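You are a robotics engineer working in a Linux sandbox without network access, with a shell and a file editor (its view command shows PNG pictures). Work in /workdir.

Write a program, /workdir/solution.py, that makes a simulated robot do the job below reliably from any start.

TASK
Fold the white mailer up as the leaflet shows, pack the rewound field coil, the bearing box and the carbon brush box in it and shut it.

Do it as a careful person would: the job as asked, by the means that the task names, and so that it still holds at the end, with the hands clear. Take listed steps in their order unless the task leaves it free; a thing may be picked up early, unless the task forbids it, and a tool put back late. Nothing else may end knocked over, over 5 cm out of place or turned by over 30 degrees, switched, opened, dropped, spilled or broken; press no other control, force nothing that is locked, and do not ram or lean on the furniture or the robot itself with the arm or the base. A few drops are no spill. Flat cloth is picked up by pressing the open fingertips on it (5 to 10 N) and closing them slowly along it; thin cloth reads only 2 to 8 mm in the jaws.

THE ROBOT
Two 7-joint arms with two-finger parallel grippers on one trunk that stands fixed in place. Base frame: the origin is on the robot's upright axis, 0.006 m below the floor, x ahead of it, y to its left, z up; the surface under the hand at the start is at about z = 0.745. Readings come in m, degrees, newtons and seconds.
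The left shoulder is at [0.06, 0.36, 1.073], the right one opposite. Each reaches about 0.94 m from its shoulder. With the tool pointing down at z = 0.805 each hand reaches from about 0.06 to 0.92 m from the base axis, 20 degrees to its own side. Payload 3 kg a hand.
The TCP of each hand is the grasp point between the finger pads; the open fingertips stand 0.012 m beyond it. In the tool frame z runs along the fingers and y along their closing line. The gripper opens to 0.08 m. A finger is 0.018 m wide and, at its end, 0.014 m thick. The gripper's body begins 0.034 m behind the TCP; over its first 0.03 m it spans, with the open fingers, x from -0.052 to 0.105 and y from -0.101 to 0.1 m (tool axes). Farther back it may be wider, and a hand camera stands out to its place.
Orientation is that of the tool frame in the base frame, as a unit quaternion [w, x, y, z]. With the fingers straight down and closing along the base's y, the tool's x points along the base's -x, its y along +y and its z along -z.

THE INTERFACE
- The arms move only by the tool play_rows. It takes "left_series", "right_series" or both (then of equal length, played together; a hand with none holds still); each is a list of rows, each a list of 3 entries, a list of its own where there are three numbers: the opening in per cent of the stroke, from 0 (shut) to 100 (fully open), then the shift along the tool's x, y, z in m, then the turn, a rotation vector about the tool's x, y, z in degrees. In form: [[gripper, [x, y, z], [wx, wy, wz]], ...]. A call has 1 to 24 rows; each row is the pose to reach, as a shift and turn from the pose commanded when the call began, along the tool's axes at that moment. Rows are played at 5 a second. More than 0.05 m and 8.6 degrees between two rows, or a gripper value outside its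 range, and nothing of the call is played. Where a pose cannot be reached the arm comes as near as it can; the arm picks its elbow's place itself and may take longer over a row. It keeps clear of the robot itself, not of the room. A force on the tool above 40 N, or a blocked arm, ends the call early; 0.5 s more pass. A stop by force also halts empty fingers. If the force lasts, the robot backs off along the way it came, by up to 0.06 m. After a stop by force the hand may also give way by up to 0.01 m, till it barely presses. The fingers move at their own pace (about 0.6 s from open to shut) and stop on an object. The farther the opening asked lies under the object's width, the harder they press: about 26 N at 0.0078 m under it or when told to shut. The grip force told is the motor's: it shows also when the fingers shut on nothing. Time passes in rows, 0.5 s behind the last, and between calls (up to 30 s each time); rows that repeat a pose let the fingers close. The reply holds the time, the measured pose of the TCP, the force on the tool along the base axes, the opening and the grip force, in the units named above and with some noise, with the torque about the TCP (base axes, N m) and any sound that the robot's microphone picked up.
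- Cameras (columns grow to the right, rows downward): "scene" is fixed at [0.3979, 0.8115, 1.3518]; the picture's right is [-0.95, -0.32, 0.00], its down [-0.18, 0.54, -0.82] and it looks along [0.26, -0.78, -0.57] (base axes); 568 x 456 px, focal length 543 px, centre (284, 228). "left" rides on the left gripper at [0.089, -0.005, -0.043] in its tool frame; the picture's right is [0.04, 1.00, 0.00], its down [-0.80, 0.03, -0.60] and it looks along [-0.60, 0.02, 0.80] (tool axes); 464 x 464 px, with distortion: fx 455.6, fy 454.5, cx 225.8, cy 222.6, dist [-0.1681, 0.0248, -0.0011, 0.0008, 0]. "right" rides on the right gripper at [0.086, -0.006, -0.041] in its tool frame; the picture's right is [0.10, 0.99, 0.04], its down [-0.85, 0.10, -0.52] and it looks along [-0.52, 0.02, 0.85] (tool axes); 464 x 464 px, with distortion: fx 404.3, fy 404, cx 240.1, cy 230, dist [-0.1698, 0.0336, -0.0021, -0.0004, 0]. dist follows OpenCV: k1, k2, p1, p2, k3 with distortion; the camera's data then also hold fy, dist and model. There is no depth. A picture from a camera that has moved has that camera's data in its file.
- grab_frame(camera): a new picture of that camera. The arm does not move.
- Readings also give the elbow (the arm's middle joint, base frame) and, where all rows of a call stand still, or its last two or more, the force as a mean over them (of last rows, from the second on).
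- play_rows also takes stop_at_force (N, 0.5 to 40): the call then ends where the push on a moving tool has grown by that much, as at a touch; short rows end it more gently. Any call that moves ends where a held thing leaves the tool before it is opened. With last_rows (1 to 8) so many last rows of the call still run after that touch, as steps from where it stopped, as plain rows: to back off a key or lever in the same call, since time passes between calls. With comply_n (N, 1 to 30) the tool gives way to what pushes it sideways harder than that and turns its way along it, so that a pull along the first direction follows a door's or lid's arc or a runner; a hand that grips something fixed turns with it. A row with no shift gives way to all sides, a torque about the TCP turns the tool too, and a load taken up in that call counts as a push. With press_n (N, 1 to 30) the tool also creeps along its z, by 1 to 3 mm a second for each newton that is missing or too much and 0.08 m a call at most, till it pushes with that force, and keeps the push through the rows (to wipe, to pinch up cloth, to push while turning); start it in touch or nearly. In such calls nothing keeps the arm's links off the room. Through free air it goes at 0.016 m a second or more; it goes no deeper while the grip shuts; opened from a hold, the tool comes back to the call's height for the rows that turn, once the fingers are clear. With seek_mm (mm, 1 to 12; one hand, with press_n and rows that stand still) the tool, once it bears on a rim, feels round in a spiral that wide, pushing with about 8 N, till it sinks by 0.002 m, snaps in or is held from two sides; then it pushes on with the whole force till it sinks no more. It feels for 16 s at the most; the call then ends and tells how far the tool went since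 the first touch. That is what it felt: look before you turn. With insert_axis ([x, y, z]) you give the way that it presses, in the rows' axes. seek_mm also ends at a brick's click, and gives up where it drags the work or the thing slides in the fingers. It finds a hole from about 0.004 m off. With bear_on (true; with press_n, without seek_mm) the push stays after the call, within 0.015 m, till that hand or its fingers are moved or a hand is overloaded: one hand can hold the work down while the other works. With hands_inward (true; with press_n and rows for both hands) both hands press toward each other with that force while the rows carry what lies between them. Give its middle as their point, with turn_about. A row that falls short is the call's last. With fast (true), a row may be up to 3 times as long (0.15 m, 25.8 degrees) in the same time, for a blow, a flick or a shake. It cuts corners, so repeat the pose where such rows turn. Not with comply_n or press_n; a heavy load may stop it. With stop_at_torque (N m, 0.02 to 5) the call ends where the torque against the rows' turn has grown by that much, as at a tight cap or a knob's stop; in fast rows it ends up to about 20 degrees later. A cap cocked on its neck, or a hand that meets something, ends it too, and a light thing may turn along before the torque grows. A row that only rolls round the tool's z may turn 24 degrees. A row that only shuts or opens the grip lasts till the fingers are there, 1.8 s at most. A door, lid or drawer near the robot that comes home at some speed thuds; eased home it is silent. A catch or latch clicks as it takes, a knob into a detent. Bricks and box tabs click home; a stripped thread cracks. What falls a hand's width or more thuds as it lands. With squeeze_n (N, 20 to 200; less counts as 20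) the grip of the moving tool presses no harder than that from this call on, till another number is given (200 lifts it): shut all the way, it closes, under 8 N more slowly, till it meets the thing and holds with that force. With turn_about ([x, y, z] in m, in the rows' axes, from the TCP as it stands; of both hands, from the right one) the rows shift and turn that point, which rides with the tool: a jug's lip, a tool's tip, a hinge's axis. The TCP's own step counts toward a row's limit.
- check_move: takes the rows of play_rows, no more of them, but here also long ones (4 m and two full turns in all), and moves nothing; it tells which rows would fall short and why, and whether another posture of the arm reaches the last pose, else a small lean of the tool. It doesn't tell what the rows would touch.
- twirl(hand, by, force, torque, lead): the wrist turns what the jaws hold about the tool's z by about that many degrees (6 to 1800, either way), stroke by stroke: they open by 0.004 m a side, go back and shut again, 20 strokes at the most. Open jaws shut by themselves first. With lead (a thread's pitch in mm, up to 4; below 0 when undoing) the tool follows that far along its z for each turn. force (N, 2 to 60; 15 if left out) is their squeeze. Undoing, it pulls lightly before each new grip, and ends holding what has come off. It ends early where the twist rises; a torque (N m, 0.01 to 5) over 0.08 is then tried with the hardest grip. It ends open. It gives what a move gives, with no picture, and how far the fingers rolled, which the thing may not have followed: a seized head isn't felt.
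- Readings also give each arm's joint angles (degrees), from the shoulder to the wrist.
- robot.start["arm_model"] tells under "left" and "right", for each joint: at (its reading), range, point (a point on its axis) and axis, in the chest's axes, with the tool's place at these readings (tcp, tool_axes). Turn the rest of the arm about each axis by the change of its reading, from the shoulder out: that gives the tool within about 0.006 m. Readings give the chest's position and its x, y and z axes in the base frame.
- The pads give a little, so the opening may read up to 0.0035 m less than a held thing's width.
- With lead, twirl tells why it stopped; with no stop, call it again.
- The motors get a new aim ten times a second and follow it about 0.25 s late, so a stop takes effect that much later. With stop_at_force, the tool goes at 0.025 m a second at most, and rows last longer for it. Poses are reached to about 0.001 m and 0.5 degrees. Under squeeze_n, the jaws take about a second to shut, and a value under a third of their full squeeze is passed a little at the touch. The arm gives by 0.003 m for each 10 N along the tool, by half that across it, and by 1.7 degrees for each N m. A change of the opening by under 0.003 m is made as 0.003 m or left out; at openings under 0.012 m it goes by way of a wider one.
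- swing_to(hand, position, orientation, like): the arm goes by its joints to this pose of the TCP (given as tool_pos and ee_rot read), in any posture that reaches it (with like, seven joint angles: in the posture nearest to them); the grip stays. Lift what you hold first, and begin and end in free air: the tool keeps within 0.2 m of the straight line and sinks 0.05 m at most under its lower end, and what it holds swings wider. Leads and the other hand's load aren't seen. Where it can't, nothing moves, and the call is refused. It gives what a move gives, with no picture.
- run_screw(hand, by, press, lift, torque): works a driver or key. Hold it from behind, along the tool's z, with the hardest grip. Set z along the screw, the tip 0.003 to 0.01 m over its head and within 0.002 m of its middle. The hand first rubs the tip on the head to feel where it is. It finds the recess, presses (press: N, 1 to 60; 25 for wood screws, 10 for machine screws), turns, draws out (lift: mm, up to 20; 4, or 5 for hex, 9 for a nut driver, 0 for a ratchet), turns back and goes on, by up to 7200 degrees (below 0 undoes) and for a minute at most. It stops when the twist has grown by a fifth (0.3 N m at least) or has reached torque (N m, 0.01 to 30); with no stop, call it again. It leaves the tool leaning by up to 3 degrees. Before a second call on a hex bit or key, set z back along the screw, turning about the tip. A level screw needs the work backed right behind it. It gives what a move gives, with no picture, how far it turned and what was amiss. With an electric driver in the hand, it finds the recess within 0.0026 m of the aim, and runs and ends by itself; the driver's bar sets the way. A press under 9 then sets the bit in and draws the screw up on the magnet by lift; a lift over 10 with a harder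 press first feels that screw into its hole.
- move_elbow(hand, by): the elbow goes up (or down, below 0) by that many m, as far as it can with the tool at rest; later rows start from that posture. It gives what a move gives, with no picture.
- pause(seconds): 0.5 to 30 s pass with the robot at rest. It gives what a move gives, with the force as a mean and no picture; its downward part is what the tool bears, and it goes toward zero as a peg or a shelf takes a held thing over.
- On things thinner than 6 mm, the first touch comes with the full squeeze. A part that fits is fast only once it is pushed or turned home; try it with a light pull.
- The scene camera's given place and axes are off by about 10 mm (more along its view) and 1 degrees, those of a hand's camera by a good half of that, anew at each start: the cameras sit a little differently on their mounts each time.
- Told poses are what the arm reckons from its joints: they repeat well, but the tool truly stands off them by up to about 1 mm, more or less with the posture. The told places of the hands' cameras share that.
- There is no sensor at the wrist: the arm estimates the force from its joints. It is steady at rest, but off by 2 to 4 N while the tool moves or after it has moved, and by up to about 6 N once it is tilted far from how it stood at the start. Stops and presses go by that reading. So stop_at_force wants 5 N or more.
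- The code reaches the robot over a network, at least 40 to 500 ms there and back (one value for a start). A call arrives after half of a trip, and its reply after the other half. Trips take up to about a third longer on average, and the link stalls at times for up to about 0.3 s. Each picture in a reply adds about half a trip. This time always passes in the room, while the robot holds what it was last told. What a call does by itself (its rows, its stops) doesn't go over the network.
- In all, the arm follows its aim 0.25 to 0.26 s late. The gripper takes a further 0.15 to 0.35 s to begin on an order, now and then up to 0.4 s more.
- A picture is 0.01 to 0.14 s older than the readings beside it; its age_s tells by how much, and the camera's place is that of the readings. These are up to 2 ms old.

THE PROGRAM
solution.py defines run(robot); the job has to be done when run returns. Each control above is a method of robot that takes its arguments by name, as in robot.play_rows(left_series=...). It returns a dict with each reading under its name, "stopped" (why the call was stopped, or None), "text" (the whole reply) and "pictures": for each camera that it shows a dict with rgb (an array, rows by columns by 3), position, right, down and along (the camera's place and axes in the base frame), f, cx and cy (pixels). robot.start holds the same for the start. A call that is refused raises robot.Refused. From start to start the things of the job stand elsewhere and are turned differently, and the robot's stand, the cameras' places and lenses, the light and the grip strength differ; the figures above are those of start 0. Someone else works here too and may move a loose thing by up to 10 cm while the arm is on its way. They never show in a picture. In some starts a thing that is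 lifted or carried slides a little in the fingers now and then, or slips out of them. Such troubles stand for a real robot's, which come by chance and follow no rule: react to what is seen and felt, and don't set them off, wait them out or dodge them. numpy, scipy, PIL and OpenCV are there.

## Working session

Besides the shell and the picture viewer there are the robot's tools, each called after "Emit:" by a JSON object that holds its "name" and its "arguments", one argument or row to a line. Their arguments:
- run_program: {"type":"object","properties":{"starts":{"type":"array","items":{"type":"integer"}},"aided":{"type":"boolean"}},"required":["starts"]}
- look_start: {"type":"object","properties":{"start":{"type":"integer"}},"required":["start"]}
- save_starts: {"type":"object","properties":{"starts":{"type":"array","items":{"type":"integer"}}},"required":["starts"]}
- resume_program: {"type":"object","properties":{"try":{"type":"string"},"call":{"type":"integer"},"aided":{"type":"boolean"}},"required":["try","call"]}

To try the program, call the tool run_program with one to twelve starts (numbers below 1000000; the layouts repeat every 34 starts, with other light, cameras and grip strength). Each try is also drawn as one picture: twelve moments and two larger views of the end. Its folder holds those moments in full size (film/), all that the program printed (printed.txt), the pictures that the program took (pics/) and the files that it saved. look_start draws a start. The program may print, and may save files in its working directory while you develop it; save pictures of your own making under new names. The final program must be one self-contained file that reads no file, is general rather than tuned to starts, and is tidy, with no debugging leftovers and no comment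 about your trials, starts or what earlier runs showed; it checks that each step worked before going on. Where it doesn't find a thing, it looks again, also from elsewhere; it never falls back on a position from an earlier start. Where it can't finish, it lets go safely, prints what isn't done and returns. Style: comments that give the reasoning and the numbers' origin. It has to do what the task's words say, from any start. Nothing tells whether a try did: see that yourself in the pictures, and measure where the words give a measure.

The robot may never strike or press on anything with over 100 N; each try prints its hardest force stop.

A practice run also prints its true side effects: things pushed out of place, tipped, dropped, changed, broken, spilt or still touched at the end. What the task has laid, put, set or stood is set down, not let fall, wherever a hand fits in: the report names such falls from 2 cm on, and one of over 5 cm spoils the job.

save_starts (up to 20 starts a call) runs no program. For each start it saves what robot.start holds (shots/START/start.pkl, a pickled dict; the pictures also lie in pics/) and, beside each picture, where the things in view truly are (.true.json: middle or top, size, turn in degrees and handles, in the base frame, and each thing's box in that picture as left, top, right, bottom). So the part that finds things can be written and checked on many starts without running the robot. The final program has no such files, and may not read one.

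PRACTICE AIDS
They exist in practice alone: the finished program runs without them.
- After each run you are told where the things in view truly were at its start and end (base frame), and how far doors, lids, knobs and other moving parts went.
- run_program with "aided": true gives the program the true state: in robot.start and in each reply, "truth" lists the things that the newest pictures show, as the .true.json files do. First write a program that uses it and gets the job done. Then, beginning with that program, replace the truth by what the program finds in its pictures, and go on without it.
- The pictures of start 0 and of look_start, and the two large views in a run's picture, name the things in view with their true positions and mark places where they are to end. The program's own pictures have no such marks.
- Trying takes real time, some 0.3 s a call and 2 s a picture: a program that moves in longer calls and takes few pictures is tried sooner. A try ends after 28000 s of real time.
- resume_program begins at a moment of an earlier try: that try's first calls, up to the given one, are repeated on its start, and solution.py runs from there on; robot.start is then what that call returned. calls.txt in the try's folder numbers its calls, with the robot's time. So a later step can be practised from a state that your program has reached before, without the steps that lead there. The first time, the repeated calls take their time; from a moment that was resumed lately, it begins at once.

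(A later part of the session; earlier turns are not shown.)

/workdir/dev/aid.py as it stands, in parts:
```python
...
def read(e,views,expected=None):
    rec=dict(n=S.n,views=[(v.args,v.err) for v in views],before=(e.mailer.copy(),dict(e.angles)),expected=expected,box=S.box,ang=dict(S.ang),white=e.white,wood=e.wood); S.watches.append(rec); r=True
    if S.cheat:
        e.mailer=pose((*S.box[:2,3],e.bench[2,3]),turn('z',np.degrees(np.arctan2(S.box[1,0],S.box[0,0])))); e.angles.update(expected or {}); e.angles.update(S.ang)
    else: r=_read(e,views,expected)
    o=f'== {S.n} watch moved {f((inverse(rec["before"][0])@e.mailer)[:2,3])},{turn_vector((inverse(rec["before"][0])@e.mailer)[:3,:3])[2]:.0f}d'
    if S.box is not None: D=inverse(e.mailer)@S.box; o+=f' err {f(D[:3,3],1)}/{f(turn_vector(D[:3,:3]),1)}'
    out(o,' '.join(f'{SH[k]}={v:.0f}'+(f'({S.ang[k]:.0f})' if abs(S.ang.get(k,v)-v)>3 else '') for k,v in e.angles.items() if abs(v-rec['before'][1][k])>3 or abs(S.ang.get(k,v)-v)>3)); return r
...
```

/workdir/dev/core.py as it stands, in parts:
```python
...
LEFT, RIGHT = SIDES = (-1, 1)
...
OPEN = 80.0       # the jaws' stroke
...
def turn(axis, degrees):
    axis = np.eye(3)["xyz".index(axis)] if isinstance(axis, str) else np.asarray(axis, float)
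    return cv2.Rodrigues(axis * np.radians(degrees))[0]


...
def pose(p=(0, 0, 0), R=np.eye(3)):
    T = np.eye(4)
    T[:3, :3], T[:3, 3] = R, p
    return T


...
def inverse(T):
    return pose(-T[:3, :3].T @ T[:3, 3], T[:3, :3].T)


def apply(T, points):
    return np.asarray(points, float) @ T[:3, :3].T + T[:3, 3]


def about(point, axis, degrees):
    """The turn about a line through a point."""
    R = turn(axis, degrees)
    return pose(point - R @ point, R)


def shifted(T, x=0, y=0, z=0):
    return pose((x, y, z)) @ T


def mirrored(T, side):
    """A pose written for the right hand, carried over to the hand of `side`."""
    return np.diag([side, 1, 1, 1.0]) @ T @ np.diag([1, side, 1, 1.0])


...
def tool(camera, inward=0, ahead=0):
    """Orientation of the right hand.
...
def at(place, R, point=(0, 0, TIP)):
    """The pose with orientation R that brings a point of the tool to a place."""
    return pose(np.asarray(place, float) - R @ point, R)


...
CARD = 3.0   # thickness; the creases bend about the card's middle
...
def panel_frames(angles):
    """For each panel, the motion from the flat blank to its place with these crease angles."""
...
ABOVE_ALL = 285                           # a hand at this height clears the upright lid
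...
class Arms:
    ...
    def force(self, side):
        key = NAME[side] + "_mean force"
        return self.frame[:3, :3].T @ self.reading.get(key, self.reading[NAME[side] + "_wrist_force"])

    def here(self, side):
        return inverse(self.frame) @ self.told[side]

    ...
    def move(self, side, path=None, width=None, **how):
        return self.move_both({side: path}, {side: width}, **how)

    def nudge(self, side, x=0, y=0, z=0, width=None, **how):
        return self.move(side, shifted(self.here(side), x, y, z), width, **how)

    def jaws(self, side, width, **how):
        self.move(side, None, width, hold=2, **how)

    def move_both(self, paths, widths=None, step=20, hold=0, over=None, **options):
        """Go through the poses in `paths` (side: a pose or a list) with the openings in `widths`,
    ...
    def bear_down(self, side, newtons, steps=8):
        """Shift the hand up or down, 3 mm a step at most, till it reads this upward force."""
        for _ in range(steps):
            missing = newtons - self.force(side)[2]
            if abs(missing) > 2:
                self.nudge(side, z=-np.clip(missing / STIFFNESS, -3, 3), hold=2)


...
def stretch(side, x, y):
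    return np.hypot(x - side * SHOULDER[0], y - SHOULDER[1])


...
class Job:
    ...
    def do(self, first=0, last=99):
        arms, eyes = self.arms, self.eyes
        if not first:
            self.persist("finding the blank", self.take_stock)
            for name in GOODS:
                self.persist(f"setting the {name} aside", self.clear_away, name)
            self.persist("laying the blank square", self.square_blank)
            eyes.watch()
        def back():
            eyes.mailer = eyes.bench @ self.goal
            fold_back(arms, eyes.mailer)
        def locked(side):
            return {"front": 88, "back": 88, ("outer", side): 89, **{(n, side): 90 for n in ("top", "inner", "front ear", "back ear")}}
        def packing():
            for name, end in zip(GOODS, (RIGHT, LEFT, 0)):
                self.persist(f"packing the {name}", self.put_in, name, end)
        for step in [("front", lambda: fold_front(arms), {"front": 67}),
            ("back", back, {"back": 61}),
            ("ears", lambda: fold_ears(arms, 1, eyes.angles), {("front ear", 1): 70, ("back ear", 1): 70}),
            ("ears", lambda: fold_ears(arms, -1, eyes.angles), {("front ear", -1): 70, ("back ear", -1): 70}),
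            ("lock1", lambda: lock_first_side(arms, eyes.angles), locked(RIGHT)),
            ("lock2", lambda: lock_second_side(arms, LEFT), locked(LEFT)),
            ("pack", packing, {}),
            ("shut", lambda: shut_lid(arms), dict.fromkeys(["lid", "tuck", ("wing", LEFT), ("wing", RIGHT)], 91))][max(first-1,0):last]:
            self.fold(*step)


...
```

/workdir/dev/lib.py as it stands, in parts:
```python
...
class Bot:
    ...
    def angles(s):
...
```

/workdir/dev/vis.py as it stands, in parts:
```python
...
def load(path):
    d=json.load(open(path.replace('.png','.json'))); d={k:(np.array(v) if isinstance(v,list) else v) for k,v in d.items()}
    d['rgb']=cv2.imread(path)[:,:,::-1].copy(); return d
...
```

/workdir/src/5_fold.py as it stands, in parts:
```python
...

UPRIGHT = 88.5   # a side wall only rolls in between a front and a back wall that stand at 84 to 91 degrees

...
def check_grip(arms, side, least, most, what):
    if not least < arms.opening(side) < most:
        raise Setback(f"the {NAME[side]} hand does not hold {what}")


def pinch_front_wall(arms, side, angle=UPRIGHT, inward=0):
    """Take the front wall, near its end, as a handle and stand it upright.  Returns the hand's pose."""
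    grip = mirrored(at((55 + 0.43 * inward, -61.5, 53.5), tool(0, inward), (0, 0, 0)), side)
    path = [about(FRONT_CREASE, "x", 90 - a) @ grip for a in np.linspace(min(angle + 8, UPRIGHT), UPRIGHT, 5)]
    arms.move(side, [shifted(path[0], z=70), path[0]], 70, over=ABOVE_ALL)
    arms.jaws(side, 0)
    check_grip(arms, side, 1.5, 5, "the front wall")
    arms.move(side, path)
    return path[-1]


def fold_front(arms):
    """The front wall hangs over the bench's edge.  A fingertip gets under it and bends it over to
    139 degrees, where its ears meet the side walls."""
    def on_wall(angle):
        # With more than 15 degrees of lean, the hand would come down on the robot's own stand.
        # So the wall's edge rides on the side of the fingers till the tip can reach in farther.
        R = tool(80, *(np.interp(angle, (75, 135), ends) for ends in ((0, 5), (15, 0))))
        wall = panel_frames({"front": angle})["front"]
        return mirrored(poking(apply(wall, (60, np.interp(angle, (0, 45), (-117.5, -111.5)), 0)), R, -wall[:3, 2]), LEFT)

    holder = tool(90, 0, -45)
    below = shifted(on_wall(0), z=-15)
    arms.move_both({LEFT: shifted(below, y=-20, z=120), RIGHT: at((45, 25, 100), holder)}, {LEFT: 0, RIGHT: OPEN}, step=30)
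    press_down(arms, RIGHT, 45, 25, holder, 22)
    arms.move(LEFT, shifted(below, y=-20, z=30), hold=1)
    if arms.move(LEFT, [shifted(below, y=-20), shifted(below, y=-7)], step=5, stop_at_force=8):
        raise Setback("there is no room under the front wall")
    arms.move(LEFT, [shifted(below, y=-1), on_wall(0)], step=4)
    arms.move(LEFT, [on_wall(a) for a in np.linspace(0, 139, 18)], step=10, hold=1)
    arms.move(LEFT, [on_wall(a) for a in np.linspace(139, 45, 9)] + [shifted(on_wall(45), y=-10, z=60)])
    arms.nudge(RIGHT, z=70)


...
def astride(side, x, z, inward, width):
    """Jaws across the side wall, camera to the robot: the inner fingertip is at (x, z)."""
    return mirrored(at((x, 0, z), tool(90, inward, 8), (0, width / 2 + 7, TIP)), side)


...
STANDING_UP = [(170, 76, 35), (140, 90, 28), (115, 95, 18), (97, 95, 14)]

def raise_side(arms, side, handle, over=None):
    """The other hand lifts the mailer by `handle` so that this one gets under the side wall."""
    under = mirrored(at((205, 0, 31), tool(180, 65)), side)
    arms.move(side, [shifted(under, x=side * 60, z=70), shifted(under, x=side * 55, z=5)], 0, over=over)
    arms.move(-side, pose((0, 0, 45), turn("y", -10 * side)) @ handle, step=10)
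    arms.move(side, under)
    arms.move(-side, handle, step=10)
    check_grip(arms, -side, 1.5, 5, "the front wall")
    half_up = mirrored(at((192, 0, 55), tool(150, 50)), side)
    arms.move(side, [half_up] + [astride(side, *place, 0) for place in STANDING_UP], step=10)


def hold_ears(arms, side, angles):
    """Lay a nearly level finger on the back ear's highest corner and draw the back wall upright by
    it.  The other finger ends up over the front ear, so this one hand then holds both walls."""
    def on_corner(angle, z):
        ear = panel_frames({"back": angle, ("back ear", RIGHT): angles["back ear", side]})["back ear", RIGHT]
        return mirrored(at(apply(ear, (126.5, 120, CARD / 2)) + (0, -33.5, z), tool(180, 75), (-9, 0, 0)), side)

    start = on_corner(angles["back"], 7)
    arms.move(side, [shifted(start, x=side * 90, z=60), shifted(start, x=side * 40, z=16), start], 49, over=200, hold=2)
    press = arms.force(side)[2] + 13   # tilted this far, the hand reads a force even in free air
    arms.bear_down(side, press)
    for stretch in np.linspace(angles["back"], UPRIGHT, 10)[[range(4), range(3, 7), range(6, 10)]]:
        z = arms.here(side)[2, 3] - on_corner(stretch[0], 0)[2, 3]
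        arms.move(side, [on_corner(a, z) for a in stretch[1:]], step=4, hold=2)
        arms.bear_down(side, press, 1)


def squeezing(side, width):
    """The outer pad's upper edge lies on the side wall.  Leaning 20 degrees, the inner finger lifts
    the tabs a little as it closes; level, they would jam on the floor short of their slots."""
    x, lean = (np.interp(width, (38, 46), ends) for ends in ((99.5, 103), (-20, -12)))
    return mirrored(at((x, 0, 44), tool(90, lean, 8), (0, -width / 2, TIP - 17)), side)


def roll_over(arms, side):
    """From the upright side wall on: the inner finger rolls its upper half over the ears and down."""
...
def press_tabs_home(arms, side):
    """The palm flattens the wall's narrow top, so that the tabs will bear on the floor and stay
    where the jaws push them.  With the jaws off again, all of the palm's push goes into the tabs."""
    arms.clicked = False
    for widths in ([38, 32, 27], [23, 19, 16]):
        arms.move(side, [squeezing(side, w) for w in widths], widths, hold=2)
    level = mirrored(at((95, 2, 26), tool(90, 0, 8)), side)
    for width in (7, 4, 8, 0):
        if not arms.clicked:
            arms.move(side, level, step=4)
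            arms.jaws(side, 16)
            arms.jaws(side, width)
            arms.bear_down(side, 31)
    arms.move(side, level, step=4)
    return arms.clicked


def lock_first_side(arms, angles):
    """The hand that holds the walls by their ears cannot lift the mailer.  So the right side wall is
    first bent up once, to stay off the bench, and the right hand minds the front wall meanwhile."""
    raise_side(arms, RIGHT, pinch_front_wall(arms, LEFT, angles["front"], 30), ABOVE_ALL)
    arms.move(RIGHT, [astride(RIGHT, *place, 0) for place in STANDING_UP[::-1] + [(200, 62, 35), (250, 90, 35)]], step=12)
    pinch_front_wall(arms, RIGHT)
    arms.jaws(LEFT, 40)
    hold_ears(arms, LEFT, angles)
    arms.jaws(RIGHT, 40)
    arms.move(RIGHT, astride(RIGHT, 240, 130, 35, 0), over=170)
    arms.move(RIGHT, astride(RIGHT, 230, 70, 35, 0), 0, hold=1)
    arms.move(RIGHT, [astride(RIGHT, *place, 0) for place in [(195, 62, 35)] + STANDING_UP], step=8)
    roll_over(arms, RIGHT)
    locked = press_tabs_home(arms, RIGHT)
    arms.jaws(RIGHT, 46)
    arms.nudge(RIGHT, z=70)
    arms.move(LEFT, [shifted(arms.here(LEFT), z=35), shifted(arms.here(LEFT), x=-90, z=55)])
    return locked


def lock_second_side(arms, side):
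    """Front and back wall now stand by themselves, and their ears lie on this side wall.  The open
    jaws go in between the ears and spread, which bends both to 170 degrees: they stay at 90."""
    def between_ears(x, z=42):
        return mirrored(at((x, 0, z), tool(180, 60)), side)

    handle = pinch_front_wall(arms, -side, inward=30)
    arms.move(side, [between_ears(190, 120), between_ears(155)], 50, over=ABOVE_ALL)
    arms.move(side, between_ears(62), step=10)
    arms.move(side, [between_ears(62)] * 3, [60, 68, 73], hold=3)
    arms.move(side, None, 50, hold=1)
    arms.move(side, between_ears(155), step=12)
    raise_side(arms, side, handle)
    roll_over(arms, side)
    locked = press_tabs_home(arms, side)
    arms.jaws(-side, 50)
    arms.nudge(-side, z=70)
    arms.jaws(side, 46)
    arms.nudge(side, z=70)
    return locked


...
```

```bash
cd /workdir && ./lf 1 | cut -c1-130
```

```text
/workdir/runs/060_start8/
125 pinch_front_wall:6 L[-62,-79,39 F0,-2,1 g70.1] 
126 pinch_front_wall:7 L[-62,-79,39 F0,-3,1 g2.9/22N] box -1,0,-1/0,0,0 F=64
127 pinch_front_wall:9 L[-62,-62,44 F-2,-3,0 g2.9/22N] box -1,1,0/0,0,0 F=88
129 raise_side:13 R[260,0,36 F2,-3,2 g0.0/16N] 
130 raise_side:14 L[-68,-62,77 F-2,0,-3 g2.9/22N] box 1,-1,32/-12,-10,-1 F=76 lo=6
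131 raise_side:15 R[205,0,31 F2,-1,1 g0.0/16N] box 1,-2,32/-12,-10,-1 
132 raise_side:16 L[-62,-62,44 F-3,-1,2 g2.9/22N] box 0,1,1/0,-1,0 ri=6 rt=8 ro=13 F=87 lo=1
133 raise_side:19 R[104,1,94 F3,0,-1 g0.0/16N] box 0,1,2/-1,-1,0 ri=-0 rt=39 ro=4
134 lock_first_side:76 R[256,0,85 F1,0,0 g0.0/16N] box 0,0,2/0,-1,0 rt=32
136 pinch_front_wall:6 R[54,-62,42 F0,1,-2 g70.1] box 0,0,1/-1,-1,0 
137 pinch_front_wall:7 R[55,-62,42 F0,1,-2 g2.9/22N] box 0,0,1/0,-1,0 
138 pinch_front_wall:9 R[55,-62,42 F1,1,-2 g2.9/22N] 
139 lock_first_side:78 L[-61,-63,44 F-1,-1,0 g39.8] box 0,0,1/-1,-1,0 
141 hold_ears:30 L[-92,47,78 F-7,0,-1 g49.0] box 1,0,1/-1,0,-1 
142 bear_down:38 L[-91,46,75 F-4,0,-1 g49.0] box 0,1,1/-1,0,-1 
143 bear_down:38 L[-91,46,72 F-3,-1,2 g49.0] box 0,0,1/-1,0,0 
144 bear_down:38 L[-91,47,71 F-4,0,7 g49.1] box 0,0,1/-1,0,-1 
145 bear_down:38 L[-92,47,70 F-4,-2,10 g49.3] B=46
146 bear_down:38 L[-92,48,70 F-4,-1,12 g49.3] lbe=68
147 hold_ears:35 L[-91,32,71 F-6,2,6 g49.3] B=59 lw=-6
148 bear_down:38 L[-92,32,71 F-5,2,11 g49.3] 
149 hold_ears:35 L[-91,16,69 F-5,0,11 g48.6] box 1,0,1/-1,0,-1 B=74 lw=-1
150 hold_ears:35 L[-93,4,65 F-6,6,13 g46.7] box 1,1,1/0,-1,0 B=85 lfe=66
151 lock_first_side:80 R[55,-63,42 F1,-2,-2 g40.0] box 1,1,-1/0,0,0 F=84
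152 lock_first_side:81 L[-92,2,65 F-6,2,16 g47.8] R[246,0,126 F1,-2,0 g40.0] box 1,0,-1/0,0,0 
153 lock_first_side:82 R[236,0,66 F4,0,1 g0.0/18N] box 1,1,-1/0,0,0 
154 lock_first_side:83 R[103,-1,94 F2,-1,-2 g0.0/17N] box 1,0,-1/0,0,0 
155 roll_over:48 R[125,0,92 F0,0,-3 g46.6] 
156 roll_over:50 R[82,-1,50 F0,0,-1 g46.6] box 1,1,-1/0,0,0 
157 roll_over:52 R[85,3,23 F-1,2,-1 g46.6] 
158 press_tabs_home:60 R[92,3,24 F-2,1,-4 g27.5] 
159 press_tabs_home:60 R[98,2,26 F-3,0,-3 g15.5] 
160 press_tabs_home:64 R[95,2,26 F0,-2,-2 g15.5] 
161 press_tabs_home:65 R[95,2,26 F0,-2,-2 g15.5] 
162 press_tabs_home:66 R[95,2,26 F0,-2,-2 g7.0] box 2,1,-1/0,0,0 
163 bear_down:38 R[95,2,23 F0,0,0 g7.0] 
164 bear_down:38 R[94,2,23 F1,1,5 g7.0] 
165 bear_down:38 R[94,4,22 F3,2,9 g7.0] 
166 bear_down:38 R[95,5,19 F2,6,9 g7.4] rfe=65 F=89 lbe=65 lfe=58
167 bear_down:38 L[-92,1,64 F-5,-1,11 g48.2] R[95,4,16 F1,4,8 g7.4] box 1,-1,-1/0,0,-1 rbe=63 ro=-0 F=92 lfe=55
168 bear_down:38 R[95,4,16 F3,1,16 g7.7/2N] 
169 bear_down:38 R[95,2,5 F1,-1,1 g7.0] box 2,-2,-1/0,0,-1 ro=2 B=88 rfe=61
170 bear_down:38 R[95,2,4 F3,-2,4 g7.0] 
171 press_tabs_home:64 R[95,2,26 F1,0,-4 g7.0] 
172 press_tabs_home:65 R[95,1,27 F0,0,-5 g16.0] 
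173 press_tabs_home:66 R[95,2,26 F0,-1,-4 g3.8] 
174 bear_down:38 R[95,2,23 F-1,1,-3 g3.8] 
175 bear_down:38 R[95,2,20 F-1,1,-1 g3.8] 
176 bear_down:38 R[95,2,17 F0,0,-1 g3.8] 
177 bear_down:38 R[95,2,14 F0,-1,1 g3.8] 
178 bear_down:38 R[95,2,11 F-1,0,-2 g3.8] 
179 bear_down:38 R[94,1,8 F-1,1,-2 g3.8] 
180 bear_down:38 R[94,2,5 F-2,1,-2 g3.8] 
181 bear_down:38 R[94,3,4 F0,2,2 g4.0] 
182 press_tabs_home:64 R[95,2,26 F-1,1,-4 g3.8] box 2,-2,-1/0,0,-2 
183 press_tabs_home:65 R[95,2,26 F0,1,-3 g15.8] 
184 press_tabs_home:66 R[94,2,26 F0,1,-3 g7.8] 
185 bear_down:38 R[95,2,23 F0,1,-1 g7.8] box 2,-2,-1/0,0,-1 
186 bear_down:38 R[95,2,20 F0,1,-2 g7.8] 
187 bear_down:38 R[95,2,17 F-1,0,0 g7.8] 
188 bear_down:38 R[94,2,14 F-2,0,1 g7.8] box 1,-2,-1/0,0,-2 
189 bear_down:38 R[95,2,11 F0,-2,0 g7.8] rbe=60
190 bear_down:38 R[95,2,8 F-1,-1,-1 g7.8] box 2,-2,-1/0,0,-1 
191 bear_down:38 R[95,3,5 F0,0,0 g7.8] 
192 bear_down:38 R[95,3,4 F1,-2,5 g8.0] 
193 press_tabs_home:64 R[95,2,26 F-1,0,-5 g7.8] box 2,-2,-1/0,0,-2 
194 press_tabs_home:65 R[95,2,26 F-1,0,-6 g15.8] 
195 press_tabs_home:66 R[95,2,26 F-1,0,-6 g0.0/17N] 
196 bear_down:38 R[95,2,23 F-1,-1,-2 g0.0/17N] box 1,-2,-1/0,0,-2 
197 bear_down:38 R[95,2,20 F0,0,-1 g0.0/17N] box 2,-2,-1/0,0,-2 
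198 bear_down:38 R[95,2,16 F0,0,-2 g0.0/17N] 
199 bear_down:38 R[95,2,14 F0,0,-3 g0.0/17N] 
200 bear_down:38 R[95,2,11 F0,1,-2 g0.0/17N] 
201 bear_down:38 R[94,3,8 F-1,1,0 g0.0/18N] 
202 bear_down:38 R[95,3,5 F-1,0,0 g0.0/17N] 
203 bear_down:38 R[95,3,4 F0,-1,5 g0.0/17N] 
204 press_tabs_home:68 R[95,2,26 F1,0,-3 g0.0/17N] 
205 lock_first_side:86 R[95,2,26 F2,-1,-3 g46.6] rbe=52
206 lock_first_side:87 R[95,2,96 F-1,0,-3 g46.6] 
207 lock_first_side:88 L[-180,-1,115 F-1,-1,-1 g49.0] box 1,-2,-1/0,0,-1 B=61 F=69
   ~ 212 right 69,-13,-45,134,-6,53,-44 > 24,-9,-1,134,5,54,-52 0.4,0.1,-0.3
== 212 watch moved 1,-2,-1d err 0.0,0.0,-0.5/0.0,0.0,0.0 F=69 B=61 lfe=57 lbe=63 rfe=62 rbe=52 rt=32
## lock1, attempt 1: it did not stay folded
213 let_go:2 L[-169,-30,298 F-1,1,0 g79.8] box 0,0,-1/0,0,0 
214 let_go:2 L[-175,-30,368 F0,0,-1 g79.8] box 0,0,-1/0,0,-1 
215 let_go:2 R[169,-30,298 F1,-1,-1 g80.0] 
216 let_go:2 R[175,-30,368 F1,2,-3 g80.0] box 0,0,-1/0,0,0 
## unfinished lock1
```

```bash
cd /workdir && python3 - <<'E'
p='src/5_fold.py'; s=open(p).read()
a=s.index('def pinch_front_wall'); b=s.index('def fold_front')
s=s[:a]+'''def on_front_wall(side, angle, inward):
    """The grip near the front wall's end; leaning `inward`, it leaves room for the other hand."""
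    grip = at((np.interp(inward, (0, 30), (55, 68)), -61.5, 53.5), tool(0, inward), (0, 0, 0))
    return about(FRONT_CREASE, "x", 90 - angle) @ mirrored(grip, side)


def pinch_front_wall(arms, side, angle=UPRIGHT, inward=0):
    """Take the front wall as a handle.  Returns the hand's pose."""
    grip = on_front_wall(side, angle, inward)
    arms.move(side, [shifted(grip, z=70), grip], 70, over=ABOVE_ALL)
    arms.jaws(side, 0)
    check_grip(arms, side, 1.5, 5, "the front wall")
    return grip


'''+s[b:]
s=s.replace("UPRIGHT = 88.5","UPRIGHT = 89")
s=s.replace('''    raise_side(arms, RIGHT, pinch_front_wall(arms, LEFT, angles["front"], 30), ABOVE_ALL)
''','''    raise_side(arms, RIGHT, pinch_front_wall(arms, LEFT, angles["front"] + 8, 30), ABOVE_ALL)
    arms.move(LEFT, [on_front_wall(LEFT, a, 30) for a in (76, UPRIGHT)], step=8)
''')
s=s.replace('''    for stretch in np.linspace(angles["back"], UPRIGHT, 10)[[range(4), range(3, 7), range(6, 10)]]:
        z = arms.here(side)[2, 3] - on_corner(stretch[0], 0)[2, 3]
        arms.move(side, [on_corner(a, z) for a in stretch[1:]], step=4, hold=2)
        arms.bear_down(side, press, 1)
''','''    for first, last in ((angles["back"], 72), (72, 84), (84, 91)):
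        z = arms.here(side)[2, 3] - on_corner(first, 0)[2, 3]
        arms.move(side, [on_corner(a, z) for a in np.linspace(first, last, 4)], step=4, hold=2)
        arms.bear_down(side, press, 1)
    # A little farther, so that the finger surely slips, and back, so that the wall is off its stop.
    arms.move(side, [shifted(arms.here(side), y=y) for y in (-4, -4, -1)], step=2)
''')
s=s.replace('''        arms.move(side, [squeezing(side, w) for w in widths], widths, hold=2)
    level''','''        arms.move(side, [squeezing(side, w) for w in widths], widths, hold=2)
    level''').replace('''            arms.jaws(side, width)
            arms.bear_down(side, 31)''','''            arms.jaws(side, width)
            check_grip(arms, side, 8, 20, "its side wall")
            arms.bear_down(side, 31)''')
open(p,'w').write(s)
E
./build
```

```text
(no output)
```

Emit:
{"name": "resume_program", "arguments": {
  "try": "057_start8",
  "call": 124,
  "aided": true
}}

```text
start 8: the program ran to its end; ended at 380 s after 43 calls; force stops 0; side effects: none; picture: runs/061_start8/film.png
truly, at the start (base frame, m): white mailer middle [0.574, 0.043, 0.734], turned -103.0 degrees; rewound field coil middle [0.67, -0.11, 0.744], turned -164.0 degrees; white mailer inside top [0.578, 0.042, 0.736], turned -103.0 degrees; bearing box middle [0.513, 0.492, 0.741], turned 34.0 degrees; carbon brush box middle [0.474, -0.086, 0.744], turned 90.0 degrees; white mailer right inner wall middle [0.531, -0.152, 0.734], turned to 0.0 degrees (shut 90.0, open 0.0); white mailer right back ear middle [0.637, -0.097, 0.734], turned to -0.0 degrees (shut 90.0, open 0.0); white mailer right wall top middle [0.538, -0.118, 0.734], turned to 0.0 degrees (shut 90.0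, open 0.0); white mailer right outer wall middle [0.546, -0.084, 0.734], turned to -0.0 degrees (shut 90.0, open 0.0); white mailer right lid wing middle [0.731, -0.106, 0.734], turned to -0.0 degrees (shut 90.0, open 0.0); white mailer left inner wall middle [0.618, 0.237, 0.734], turned to -0.0 degrees (shut 90.0, open 0.0); white mailer left wall top middle [0.61, 0.204, 0.734], turned to -0.0 degrees (shut 90.0, open 0.0); white mailer left outer wall middle [0.603, 0.17, 0.734], turned to -0.0 degrees (shut 90.0, open 0.0); white mailer left front ear middle [0.512, 0.182, 0.734], turned to -0.0 degrees (shut 90.0, open 0.0); white mailer right front ear middle [0.458, -0.057, 0.734], turned to -0.0 degrees (shut 90.0, open 0.0); white mailer back wall middle [0.665, 0.022, 0.734], turned to -0.0 degrees (shut 90.0, open 0.0)
truly, at the end (base frame, m): white mailer middle [0.529, 0.027, 0.734], turned -82.0 degrees; rewound field coil middle [0.772, -0.323, 0.741], turned 180.0 degrees; white mailer inside top [0.533, 0.028, 0.735], turned -82.0 degrees; bearing box middle [0.513, 0.492, 0.741], turned 34.0 degrees; carbon brush box middle [0.477, -0.413, 0.741], turned -180.0 degrees; white mailer left back ear middle [0.57, 0.144, 0.771], turned to 55.0 degrees (shut 90.0, open 0.0); white mailer right front ear middle [0.492, -0.09, 0.77], turned to 54.6 degrees (shut 90.0, open 0.0); white mailer left wall top middle [0.508, 0.191, 0.735], turned to 1.2 degrees (shut 90.0, open 0.0); white mailer left outer wall middle [0.512, 0.156, 0.734], turned to 0.7 degrees (shut 90.0, open 0.0); white mailer left front ear middle [0.463, 0.13, 0.77], turned to 54.7 degrees (shut 90.0, open 0.0); white mailer left inner wall middle [0.503, 0.224, 0.737], turned to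 1.2 degrees (shut 90.0, open 0.0); white mailer right wall top middle [0.551, -0.131, 0.759], turned to 1.0 degrees (shut 90.0, open 0.0); white mailer right outer wall middle [0.546, -0.099, 0.746], turned to 22.4 degrees (shut 90.0, open 0.0); white mailer right back ear middle [0.597, -0.071, 0.772], turned to 65.1 degrees (shut 90.0, open 0.0); white mailer right inner wall middle [0.555, -0.162, 0.774], turned to 1.1 degrees (shut 90.0, open 0.0); white mailer left lid wing middle [0.635, 0.152, 0.843], turned to -0.7 degrees (shut 90.0, open 0.0)
truly, parts that move: white mailer right inner wall turns from 90 (shut) to 0 (open) degrees: 0 at the start, 0 to 6.3 on the way, 1.1 at the end; white mailer right back ear turns from 90 (shut) to 0 (open) degrees: -0 at the start, -0 to 92.3 on the way, 65.1 at the end; white mailer right wall top turns from 90 (shut) to 0 (open) degrees: 0 at the start, -0.1 to 8.1 on the way, 1 at the end; white mailer right outer wall turns from 90 (shut) to 0 (open) degrees: -0 at the start, -0 to 91.1 on the way, 22.4 at the end; white mailer right lid wing turns from 90 (shut) to 0 (open) degrees: -0 at the start, -0.1 to -0 on the way, -0.1 at the end; white mailer left inner wall turns from 90 (shut) to 0 (open) degrees: -0 at the start, -0 to 1.8 on the way, 1.2 at the end; white mailer left wall top turns from 90 (shut) to 0 (open) degrees: -0 at the start, -0.1 to 2.1 on the way, 1.2 at the end; white mailer left outer wall turns from 90 (shut) to 0 (open) degrees: -0 at the start, -0 to 4.8 on the way, 0.7 at the end
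lock1, attempt 1: the right hand does not hold its side wall
unfinished lock1
```

```bash
cd /workdir && ./lf 1 131 | cut -c1-130
```

```text
/workdir/runs/061_start8/
131 raise_side:20 L[-61,-79,39 F-1,-1,0 g2.9/22N] box -1,0,0/0,0,0 ri=6 rt=6 ro=15 F=64 lo=1
132 raise_side:23 R[104,0,94 F5,-2,-2 g0.0/16N] box -1,0,0/-1,0,0 rbe=92 ro=91 rfe=92
133 lock_first_side:83 L[-62,-61,43 F-3,-2,-1 g2.9/22N] box -1,1,0/0,0,0 rfe=90 F=89
134 lock_first_side:84 R[256,0,86 F0,0,0 g0.0/16N] box 0,1,0/0,0,0 ri=1 rt=1 ro=44 rfe=85
136 pinch_front_wall:11 R[55,-62,42 F0,0,-2 g70.1] box 0,0,0/0,0,0 rbe=66
137 pinch_front_wall:12 R[55,-62,42 F1,0,-2 g2.9/22N] 
138 lock_first_side:86 L[-61,-61,44 F-1,0,-1 g39.8] 
140 hold_ears:34 L[-91,46,78 F-4,0,-1 g49.0] box 1,1,0/0,0,-1 
141 bear_down:38 L[-91,46,75 F-3,-2,0 g49.0] box 0,1,0/0,0,-1 
142 bear_down:38 L[-91,46,72 F-5,-1,-1 g49.0] box 0,0,0/0,0,0 
143 bear_down:38 L[-91,47,71 F-5,-1,3 g49.1] B=46
144 bear_down:38 L[-91,48,70 F-5,-1,10 g49.3] 
145 bear_down:38 L[-92,49,70 F-6,-1,11 g49.3] box 0,0,0/0,0,-1 lbe=68
146 hold_ears:39 L[-92,19,70 F-4,-1,7 g48.8] box 1,0,0/0,0,-1 B=70
147 bear_down:38 L[-91,19,70 F-6,-2,12 g48.6] 
148 hold_ears:39 L[-92,7,66 F-5,1,13 g48.3] box 1,0,0/0,0,0 rbe=72 ro=32 B=81
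149 hold_ears:39 L[-92,2,65 F-6,6,17 g47.4] ro=19 B=86 rfe=76 lfe=65
150 bear_down:38 L[-92,1,65 F-5,6,13 g47.8] ro=17
151 hold_ears:42 L[-93,-2,65 F-6,0,12 g47.8] rbe=69 ro=12 rfe=68 lfe=60
152 lock_first_side:88 R[55,-63,42 F1,1,0 g39.8] box 1,0,-1/0,0,0 
153 lock_first_side:89 R[246,1,126 F2,-2,-2 g39.8] 
154 lock_first_side:90 R[236,1,66 F3,-1,0 g0.0/17N] 
155 lock_first_side:91 R[103,-1,94 F1,2,-1 g0.0/17N] lfe=62
156 roll_over:54 R[124,1,92 F0,0,-2 g46.6] 
157 roll_over:56 R[82,-1,50 F0,-1,-2 g46.6] 
158 roll_over:58 R[83,2,23 F-1,0,-1 g46.4] rfe=65
159 press_tabs_home:66 R[92,3,24 F-3,1,-2 g27.4] 
160 press_tabs_home:66 R[98,2,26 F-1,1,-3 g16.3] 
161 press_tabs_home:70 R[95,2,27 F-2,0,-2 g16.3] rfe=62
162 press_tabs_home:71 R[95,2,27 F-2,0,-3 g16.3] 
163 press_tabs_home:72 R[95,2,26 F-2,0,-1 g6.6] rbe=67
## lock1, attempt 1: the right hand does not hold its side wall
164 let_go:10 L[-90,-1,69 F-4,-2,3 g63.0] ro=22 B=80 F=78 lbe=70
165 let_go:10 L[-158,-4,77 F-1,-2,-1 g63.2] box -16,0,-1/0,0,6 B=62 rfe=55 F=67 lbe=55 lfe=55
166 let_go:10 R[94,2,26 F-2,0,-1 g21.6] 
167 let_go:10 R[95,-8,95 F0,0,-3 g21.6] 
## unfinished lock1
```

```bash
cd /workdir && python3 - <<'E'
p='src/5_fold.py'; s=open(p).read()
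a=s.index('def raise_side'); b=s.index('def squeezing')
s=s[:a]+'''def under_side(side, out=0, up=0):
    return mirrored(at((205 + out, 0, 31 + up), tool(180, 65)), side)


def get_under_side(arms, side, handle, over=None):
    """The other hand lifts the mailer by `handle`, so that this one gets under the flat side wall."""
    arms.move(side, [under_side(side, 60, 70), under_side(side, 55, 5)], 0, over=over)
    arms.move(-side, pose((0, 0, 45), turn("y", -10 * side)) @ handle, step=10)
    arms.move(side, under_side(side))
    arms.move(-side, handle, step=10)
    check_grip(arms, -side, 1.5, 5, "the front wall")


def raise_side(arms, side):
    half_up = mirrored(at((192, 0, 55), tool(150, 50)), side)
    arms.move(side, [under_side(side), half_up] + [astride(side, *place, 0) for place in STANDING_UP], step=10)


'''+s[b:]
a=s.index('def lock_first_side'); b=s.index('def lock_second_side')
s=s[:a]+'''def crease_first_side(arms, angles):
    """Bend the right side wall up once, so that it stays off the bench when both hands have let go.
    Folding the ears has pushed the front wall out by some 10 degrees; that is put right too."""
    get_under_side(arms, RIGHT, pinch_front_wall(arms, LEFT, angles["front"] + 8), ABOVE_ALL)
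    raise_side(arms, RIGHT)
    arms.move(LEFT, [on_front_wall(LEFT, a, 0) for a in (76, UPRIGHT, UPRIGHT, 80, 71)], step=8)
    arms.move(RIGHT, [astride(RIGHT, *place, 0) for place in STANDING_UP[::-1] + [(200, 62, 35), (250, 90, 35)]], step=12)
    arms.jaws(LEFT, 40)
    arms.move(LEFT, arms.here(LEFT) @ pose((0, 0, -60)))


def lock_first_side(arms, angles):
    """The right wall only rolls over ears that are down.  So the left hand lays its nearly level
    fingers on the highest corners of the two left ears and closes them, which draws front and back
    wall upright and holds the mailer.  A wall that lags has the higher corner and so the better grip."""
    def corner(wall, angle):
        ear = panel_frames({wall: angle, (wall + " ear", RIGHT): angles[wall + " ear", LEFT]})[wall + " ear", RIGHT]
        return apply(ear, (126.5, 120 if wall == "back" else -120, CARD / 2))

    def span(front, back):
        """The opening that has the corners 12 mm outside the pads, 5 within the fingers' backs."""
        return corner("back", back)[1] - corner("front", front)[1] - 24

    def on_ears(back, width, z, roll=0):
        return mirrored(at(corner("back", back) + (0, 0, z), tool(180, 75, -roll), (-9, width / 2 + 12, 0)), LEFT)

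    # At first the corners are too far apart.  So the hand, rolled a little, fetches the back one.
    front, back = angles["front"], next((a for a in range(60, 76) if span(angles["front"], a) < OPEN), 76)
    start = on_ears(angles["back"], OPEN, 7, 4)
    arms.move_both({LEFT: [shifted(start, x=-90, z=60), shifted(start, x=-40, z=16), start],
                    RIGHT: [under_side(RIGHT, 60, 70), under_side(RIGHT, 40)]},
                   {LEFT: OPEN, RIGHT: 0}, over=ABOVE_ALL, hold=2)
    press = arms.force(LEFT)[2] + 14   # tilted this far, the hand reads a force even in free air
    arms.bear_down(LEFT, press)
    z = 7 + arms.here(LEFT)[2, 3] - start[2, 3]
    arms.move(LEFT, [on_ears(a, OPEN, z, 4) for a in np.linspace(angles["back"], back, 5)]
              + [on_ears(back, OPEN, z + 1)], step=4, hold=2)
    arms.bear_down(LEFT, press, 2)
    raise_side(arms, RIGHT)
    for share in (1 / 3, 1 / 2, 1):
        z = arms.here(LEFT)[2, 3] - on_ears(back, OPEN, 0)[2, 3]
        front, back = (angle + share * (UPRIGHT - angle) for angle in (front, back))
        width = min(span(front, back), OPEN)
        arms.move(LEFT, [arms.here(LEFT), on_ears(back, width, z)], width, step=1, hold=2)
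        arms.bear_down(LEFT, press, 1)
    roll_over(arms, RIGHT)
    locked = press_tabs_home(arms, RIGHT)
    arms.jaws(RIGHT, 46)
    arms.nudge(RIGHT, z=70)
    arms.move(LEFT, [shifted(arms.here(LEFT), z=35), shifted(arms.here(LEFT), x=-90, z=55)])
    return locked


'''+s[b:]
s=s.replace('''    raise_side(arms, side, handle)
''','''    get_under_side(arms, side, handle)
    raise_side(arms, side)
''')
open(p,'w').write(s)
p='src/6_job.py'; s=open(p).read()
s=s.replace('''            ("lock1"''','''            ("crease", lambda: crease_first_side(arms, eyes.angles), {("outer", RIGHT): 43, "front": 68}),
            ("lock1"''')
open(p,'w').write(s)
E
./res 057_start8 124 5 7; python3 -c "
import sys; sys.path.insert(0,'dev')
from core import *
R=tool(180,75,-4); print(R.round(2))"
```

```text
[[-0.26 -0.   -0.97]
 [ 0.07  1.   -0.02]
 [ 0.96 -0.07 -0.26]]
```

Emit:
{"name": "resume_program", "arguments": {
  "try": "057_start8",
  "call": 124,
  "aided": true
}}

```text
start 8: the program ran to its end; ended at 444 s after 76 calls; force stops 0; side effects: mb box left inner is still touched; picture: runs/062_start8/film.png
truly, at the start (base frame, m): white mailer middle [0.574, 0.043, 0.734], turned -103.0 degrees; rewound field coil middle [0.67, -0.11, 0.744], turned -164.0 degrees; white mailer inside top [0.578, 0.042, 0.736], turned -103.0 degrees; bearing box middle [0.513, 0.492, 0.741], turned 34.0 degrees; carbon brush box middle [0.474, -0.086, 0.744], turned 90.0 degrees; white mailer right inner wall middle [0.531, -0.152, 0.734], turned to 0.0 degrees (shut 90.0, open 0.0); white mailer right back ear middle [0.637, -0.097, 0.734], turned to -0.0 degrees (shut 90.0, open 0.0); white mailer right wall top middle [0.538, -0.118, 0.734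], turned to 0.0 degrees (shut 90.0, open 0.0); white mailer right outer wall middle [0.546, -0.084, 0.734], turned to -0.0 degrees (shut 90.0, open 0.0); white mailer right lid wing middle [0.731, -0.106, 0.734], turned to -0.0 degrees (shut 90.0, open 0.0); white mailer left inner wall middle [0.618, 0.237, 0.734], turned to -0.0 degrees (shut 90.0, open 0.0); white mailer left wall top middle [0.61, 0.204, 0.734], turned to -0.0 degrees (shut 90.0, open 0.0); white mailer left outer wall middle [0.603, 0.17, 0.734], turned to -0.0 degrees (shut 90.0, open 0.0); white mailer left front ear middle [0.512, 0.182, 0.734], turned to -0.0 degrees (shut 90.0, open 0.0); white mailer right front ear middle [0.458, -0.057, 0.734], turned to -0.0 degrees (shut 90.0, open 0.0); white mailer back wall middle [0.665, 0.022, 0.734], turned to -0.0 degrees (shut 90.0, open 0.0)
truly, at the end (base frame, m): white mailer middle [0.529, 0.013, 0.734], turned -88.0 degrees; rewound field coil middle [0.772, -0.323, 0.741], turned 180.0 degrees; white mailer inside top [0.533, 0.013, 0.735], turned -88.0 degrees; bearing box middle [0.513, 0.492, 0.741], turned 34.0 degrees; carbon brush box middle [0.477, -0.413, 0.741], turned -180.0 degrees; white mailer left inner wall middle [0.526, 0.087, 0.771], turned to 46.0 degrees (shut 90.0, open 0.0); white mailer left outer wall middle [0.525, 0.111, 0.766], turned to 90.0 degrees (shut 90.0, open 0.0); white mailer left wall top middle [0.526, 0.108, 0.796], turned to 98.7 degrees (shut 90.0, open 0.0); white mailer left back ear middle [0.561, 0.109, 0.765], turned to 89.6 degrees (shut 90.0, open 0.0); white mailer left front ear middle [0.491, 0.107, 0.765], turned to 89.6 degrees (shut 90.0, open 0.0); white mailer right wall top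 middle [0.533, -0.082, 0.797], turned to 89.3 degrees (shut 90.0, open 0.0); white mailer right front ear middle [0.499, -0.084, 0.765], turned to 89.5 degrees (shut 90.0, open 0.0); white mailer back wall middle [0.592, 0.015, 0.766], turned to 88.1 degrees (shut 90.0, open 0.0); white mailer front wall middle [0.467, 0.01, 0.765], turned to 89.0 degrees (shut 90.0, open 0.0); white mailer right outer wall middle [0.534, -0.086, 0.766], turned to 89.5 degrees (shut 90.0, open 0.0); white mailer right inner wall middle [0.533, -0.078, 0.766], turned to 90.1 degrees (shut 90.0, open 0.0)
truly, parts that move: white mailer right inner wall turns from 90 (shut) to 0 (open) degrees: 0 at the start, 0 to 108.5 on the way, 90.1 at the end; white mailer right back ear turns from 90 (shut) to 0 (open) degrees: -0 at the start, -0 to 92.8 on the way, 89.5 at the end; white mailer right wall top turns from 90 (shut) to 0 (open) degrees: 0 at the start, -0.1 to 99.6 on the way, 89.3 at the end; white mailer right outer wall turns from 90 (shut) to 0 (open) degrees: -0 at the start, -0 to 91.2 on the way, 89.5 at the end; white mailer right lid wing turns from 90 (shut) to 0 (open) degrees: -0 at the start, -0.1 to -0 on the way, -0.1 at the end; white mailer left inner wall turns from 90 (shut) to 0 (open) degrees: -0 at the start, -0 to 53.6 on the way, 46 at the end; white mailer left wall top turns from 90 (shut) to 0 (open) degrees: -0 at the start, -0.1 to 99.7 on the way, 98.7 at the end; white mailer left outer wall turns from 90 (shut) to 0 (open) degrees: -0 at the start, -0 to 90.4 on the way, 90 at the end
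lock2, attempt 1: left hand out of reach, approached as far as the arm can
while letting go: left hand out of reach, approached as far as the arm can
unfinished lock2
```

```bash
cd /workdir && ./lf 1 131 | cut -c1-130
```

```text
/workdir/runs/062_start8/
131 get_under_side:23 L[-54,-78,38 F-2,0,1 g2.9/22N] box 0,1,0/0,-1,0 ri=6 rt=6 ro=15 F=64 lo=1
132 raise_side:29 R[104,0,94 F2,-1,-1 g0.0/16N] box -1,0,-1/0,0,0 rbe=92 ro=91 rfe=92
133 crease_first_side:71 L[-55,-74,40 F-2,-2,2 g2.9/22N] box -1,0,0/-1,0,0 F=71
134 crease_first_side:72 R[255,0,86 F1,0,-1 g0.0/16N] box -1,1,0/0,0,0 ri=1 rt=1 ro=46 rfe=69
135 crease_first_side:73 L[-55,-74,40 F-1,-1,0 g39.8] box 0,1,-1/0,0,0 
136 crease_first_side:74 L[-55,-94,96 F-1,0,1 g39.8] rbe=66
== 139 watch moved 0,1,0d err 0.0,0.0,-0.5/0.0,0.0,0.0 F=69 ro=46
141 lock_first_side:95 L[-91,27,82 F-3,-2,-1 g79.8] R[245,0,31 F2,-1,1 g0.0/17N] box 0,0,-1/0,0,0 
142 bear_down:38 L[-91,27,79 F-4,-2,0 g79.8] 
143 bear_down:38 L[-91,27,76 F-3,0,0 g79.8] 
144 bear_down:38 L[-91,27,74 F-4,0,3 g79.8] box 0,0,0/0,0,0 
145 bear_down:38 L[-91,28,73 F-4,-1,8 g80.0] box 0,0,1/-1,0,0 
146 bear_down:38 L[-92,29,72 F-4,0,11 g80.0] lbe=68
147 lock_first_side:1 L[-91,-1,71 F-4,1,9 g79.7] box 0,0,-1/0,0,0 ro=40 B=73 F=68
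148 bear_down:38 L[-91,-1,70 F-4,0,12 g79.5] 
150 raise_side:29 R[104,0,94 F2,0,-1 g0.0/17N] rbe=93 ri=6 rt=7 ro=91 rfe=92
151 lock_first_side:9 L[-92,0,69 F-5,0,16 g65.8] box 0,0,0/0,0,0 B=78 F=76
152 bear_down:38 L[-91,0,69 F-4,0,14 g65.9] 
153 lock_first_side:9 L[-91,0,67 F-4,-1,11 g53.4] rbe=90 B=84 rfe=90 F=81
154 bear_down:38 L[-91,0,67 F-3,-1,13 g53.1] 
155 lock_first_side:9 L[-91,1,64 F-5,-2,14 g40.3] B=89 F=88
156 roll_over:41 R[124,0,92 F0,-1,-1 g45.4] rt=15 lbe=72
157 roll_over:43 R[82,0,51 F0,0,2 g45.8] box 0,0,-1/0,0,0 ri=15 rt=100
158 roll_over:45 R[84,2,23 F-1,0,-2 g45.9] ri=49 lbe=69
159 press_tabs_home:53 R[92,3,24 F-3,2,0 g29.0/5N] ri=83 rt=83
   ! 160 {'stopped': 'stopped in row 5 (right hand): the held thing left the tool; the commanded pose is now the measured one'}
161 press_tabs_home:53 R[98,2,26 F-3,2,-1 g15.2/19N] box 0,-1,0/0,0,0 ri=107 rt=73
162 press_tabs_home:57 R[95,2,26 F-1,0,-2 g15.8] ri=102 rt=78
163 press_tabs_home:58 R[95,2,26 F-1,0,-2 g15.8] 
164 press_tabs_home:59 R[95,2,25 F0,-1,-2 g9.4/14N] 
165 bear_down:38 R[95,2,23 F2,-1,1 g9.4/14N] box 0,-1,-1/0,0,0 
166 bear_down:38 R[95,2,23 F2,-2,9 g9.4/14N] 
   ! 167 {'heard': 'click, click'}
167 bear_down:38 R[95,2,23 F3,-3,14 g9.4/14N] rt=80
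168 bear_down:38 R[95,2,23 F4,-5,21 g9.4/7N] ri=98
169 bear_down:38 R[95,2,22 F5,-6,28 g9.6/6N] ri=90 rt=90
170 bear_down:38 R[95,2,22 F5,-7,30 g9.6/6N] lbe=67
171 press_tabs_home:62 R[95,1,25 F0,1,-3 g9.6/7N] box 0,-1,1/0,0,0 
172 lock_first_side:13 R[95,2,26 F0,0,-1 g45.6] box 0,-1,-1/0,0,0 
173 lock_first_side:14 R[95,1,95 F0,0,-2 g45.6] lfe=68
174 lock_first_side:15 L[-181,-1,113 F-2,-1,-3 g41.3] box 2,1,-1/0,0,-1 
   ~ 179 right 84,-17,-59,133,-13,55,-38 > 31,-9,-8,134,4,53,-51 0.4,0.1,0.1
== 179 watch moved 2,1,-1d err 0.0,0.0,-0.5/0.0,0.0,0.0 F=90 B=89 lfe=66 lbe=64 rfe=90 rbe=90 ro=90 rt=89 ri=90
180 pinch_front_wall:11 R[63,-62,43 F0,0,0 g69.6] box 0,0,-1/0,0,0 
181 pinch_front_wall:12 R[63,-63,43 F0,0,0 g2.9/22N] box -2,-2,1/1,0,1 
183 lock_second_side:26 L[-154,0,42 F-1,0,-1 g49.9] box -2,-2,1/1,0,2 
184 lock_second_side:27 L[-64,0,41 F-9,-1,-2 g49.9] R[66,-62,43 F6,-1,0 g3.2/22N] box 4,3,4/3,1,-1 F=91 lbe=140 lfe=152
185 lock_second_side:28 L[-64,1,42 F-8,2,-3 g71.2] box 1,1,5/4,1,0 lbe=161 lfe=161
186 lock_second_side:29 L[-63,0,42 F-7,0,-3 g49.8] box 0,2,5/3,1,0 lbe=145 lfe=151
187 lock_second_side:30 L[-155,-1,42 F0,0,0 g49.9] box -2,-2,2/1,1,1 lbe=87 lfe=88
188 get_under_side:20 L[-260,1,36 F-2,-1,-1 g0.0/17N] 
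189 get_under_side:21 R[69,-62,77 F2,1,-1 g2.9/22N] box -2,-1,47/0,11,1 
190 get_under_side:22 L[-204,0,31 F-5,-1,-2 g0.0/18N] box -2,-1,47/1,11,1 
191 get_under_side:23 R[63,-62,43 F1,0,0 g2.9/22N] box -3,-1,3/1,1,1 li=6 lt=6 lo=13
192 raise_side:29 L[-104,0,93 F-3,-1,2 g0.0/18N] box -1,-2,0/0,0,1 lbe=90 lo=90
193 roll_over:41 L[-124,0,92 F-3,-1,2 g45.8] box -1,-1,-1/0,0,1 lt=14
194 roll_over:43 L[-82,0,51 F-1,-1,4 g45.8] li=14 lt=100
195 roll_over:45 L[-83,3,23 F1,0,2 g46.1] box -2,-2,-1/0,0,1 li=48
   ! 196 {'left hand out of reach, approached as far as the arm can': 'row 2 (row 2: the arm would meet the other arm; short by 0.
196 press_tabs_home:53 L[-85,3,23 F0,1,2 g38.6] box -1,-2,-1/0,0,2 li=54
## lock2, attempt 1: left hand out of reach, approached as far as the arm can
197 let_go:30 L[-85,3,23 F1,0,1 g53.8] box -2,-2,-1/0,0,1 li=48
   ! 198 {'left hand out of reach, approached as far as the arm can': 'row 1 (row 1: the arm would meet the other arm; short by 0.
198 let_go:30 L[-85,3,23 F2,0,1 g53.8] 
## while letting go: left hand out of reach, approached as far as the arm can
199 let_go:30 R[63,-63,43 F0,0,0 g17.9] 
200 let_go:30 R[98,-63,104 F1,1,-1 g17.9] box -4,-2,-1/0,0,1 
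## unfinished lock2
```

```bash
cd /workdir && grep "out of reach" runs/062_start8/out.txt | head -2; python3 - <<'E'
import pickle,sys
sys.path.insert(0,'dev')
from core import *
L=pickle.load(open('runs/062_start8/log.pkl','rb'))['log']
for r in L:
    if r['n'] in (195,196):
        for s in SIDES:
            T=inverse(r['frame'])@r['meas'][s]; print(r['n'],s,T[:3,3].round(1),T[:3,2].round(3),np.round(r['q'][s]))
E
```

```text
   ! 196 {'left hand out of reach, approached as far as the arm can': 'row 2 (row 2: the arm would meet the other arm; short by 0.002 m and 6.0 degrees)'} 63,36,-29,126,2,25,40 40,26,-5,133,84,26,-136
## lock2, attempt 1: left hand out of reach, approached as far as the arm can
195 -1 [-80.9   0.8  34.8] [-0.207  0.139 -0.968] [ 62.  36. -27. 127.   3.  23.  39.]
195 1 [ 68.5 -62.9  52.9] [-0.492  0.014 -0.87 ] [  40.   26.   -5.  133.   84.   26. -136.]
196 -1 [-81.9   1.2  34.5] [-0.248  0.135 -0.959] [ 63.  36. -29. 126.   2.  25.  40.]
196 1 [ 69.  -62.9  53. ] [-0.493  0.016 -0.87 ] [  40.   26.   -5.  133.   84.   26. -136.]
```

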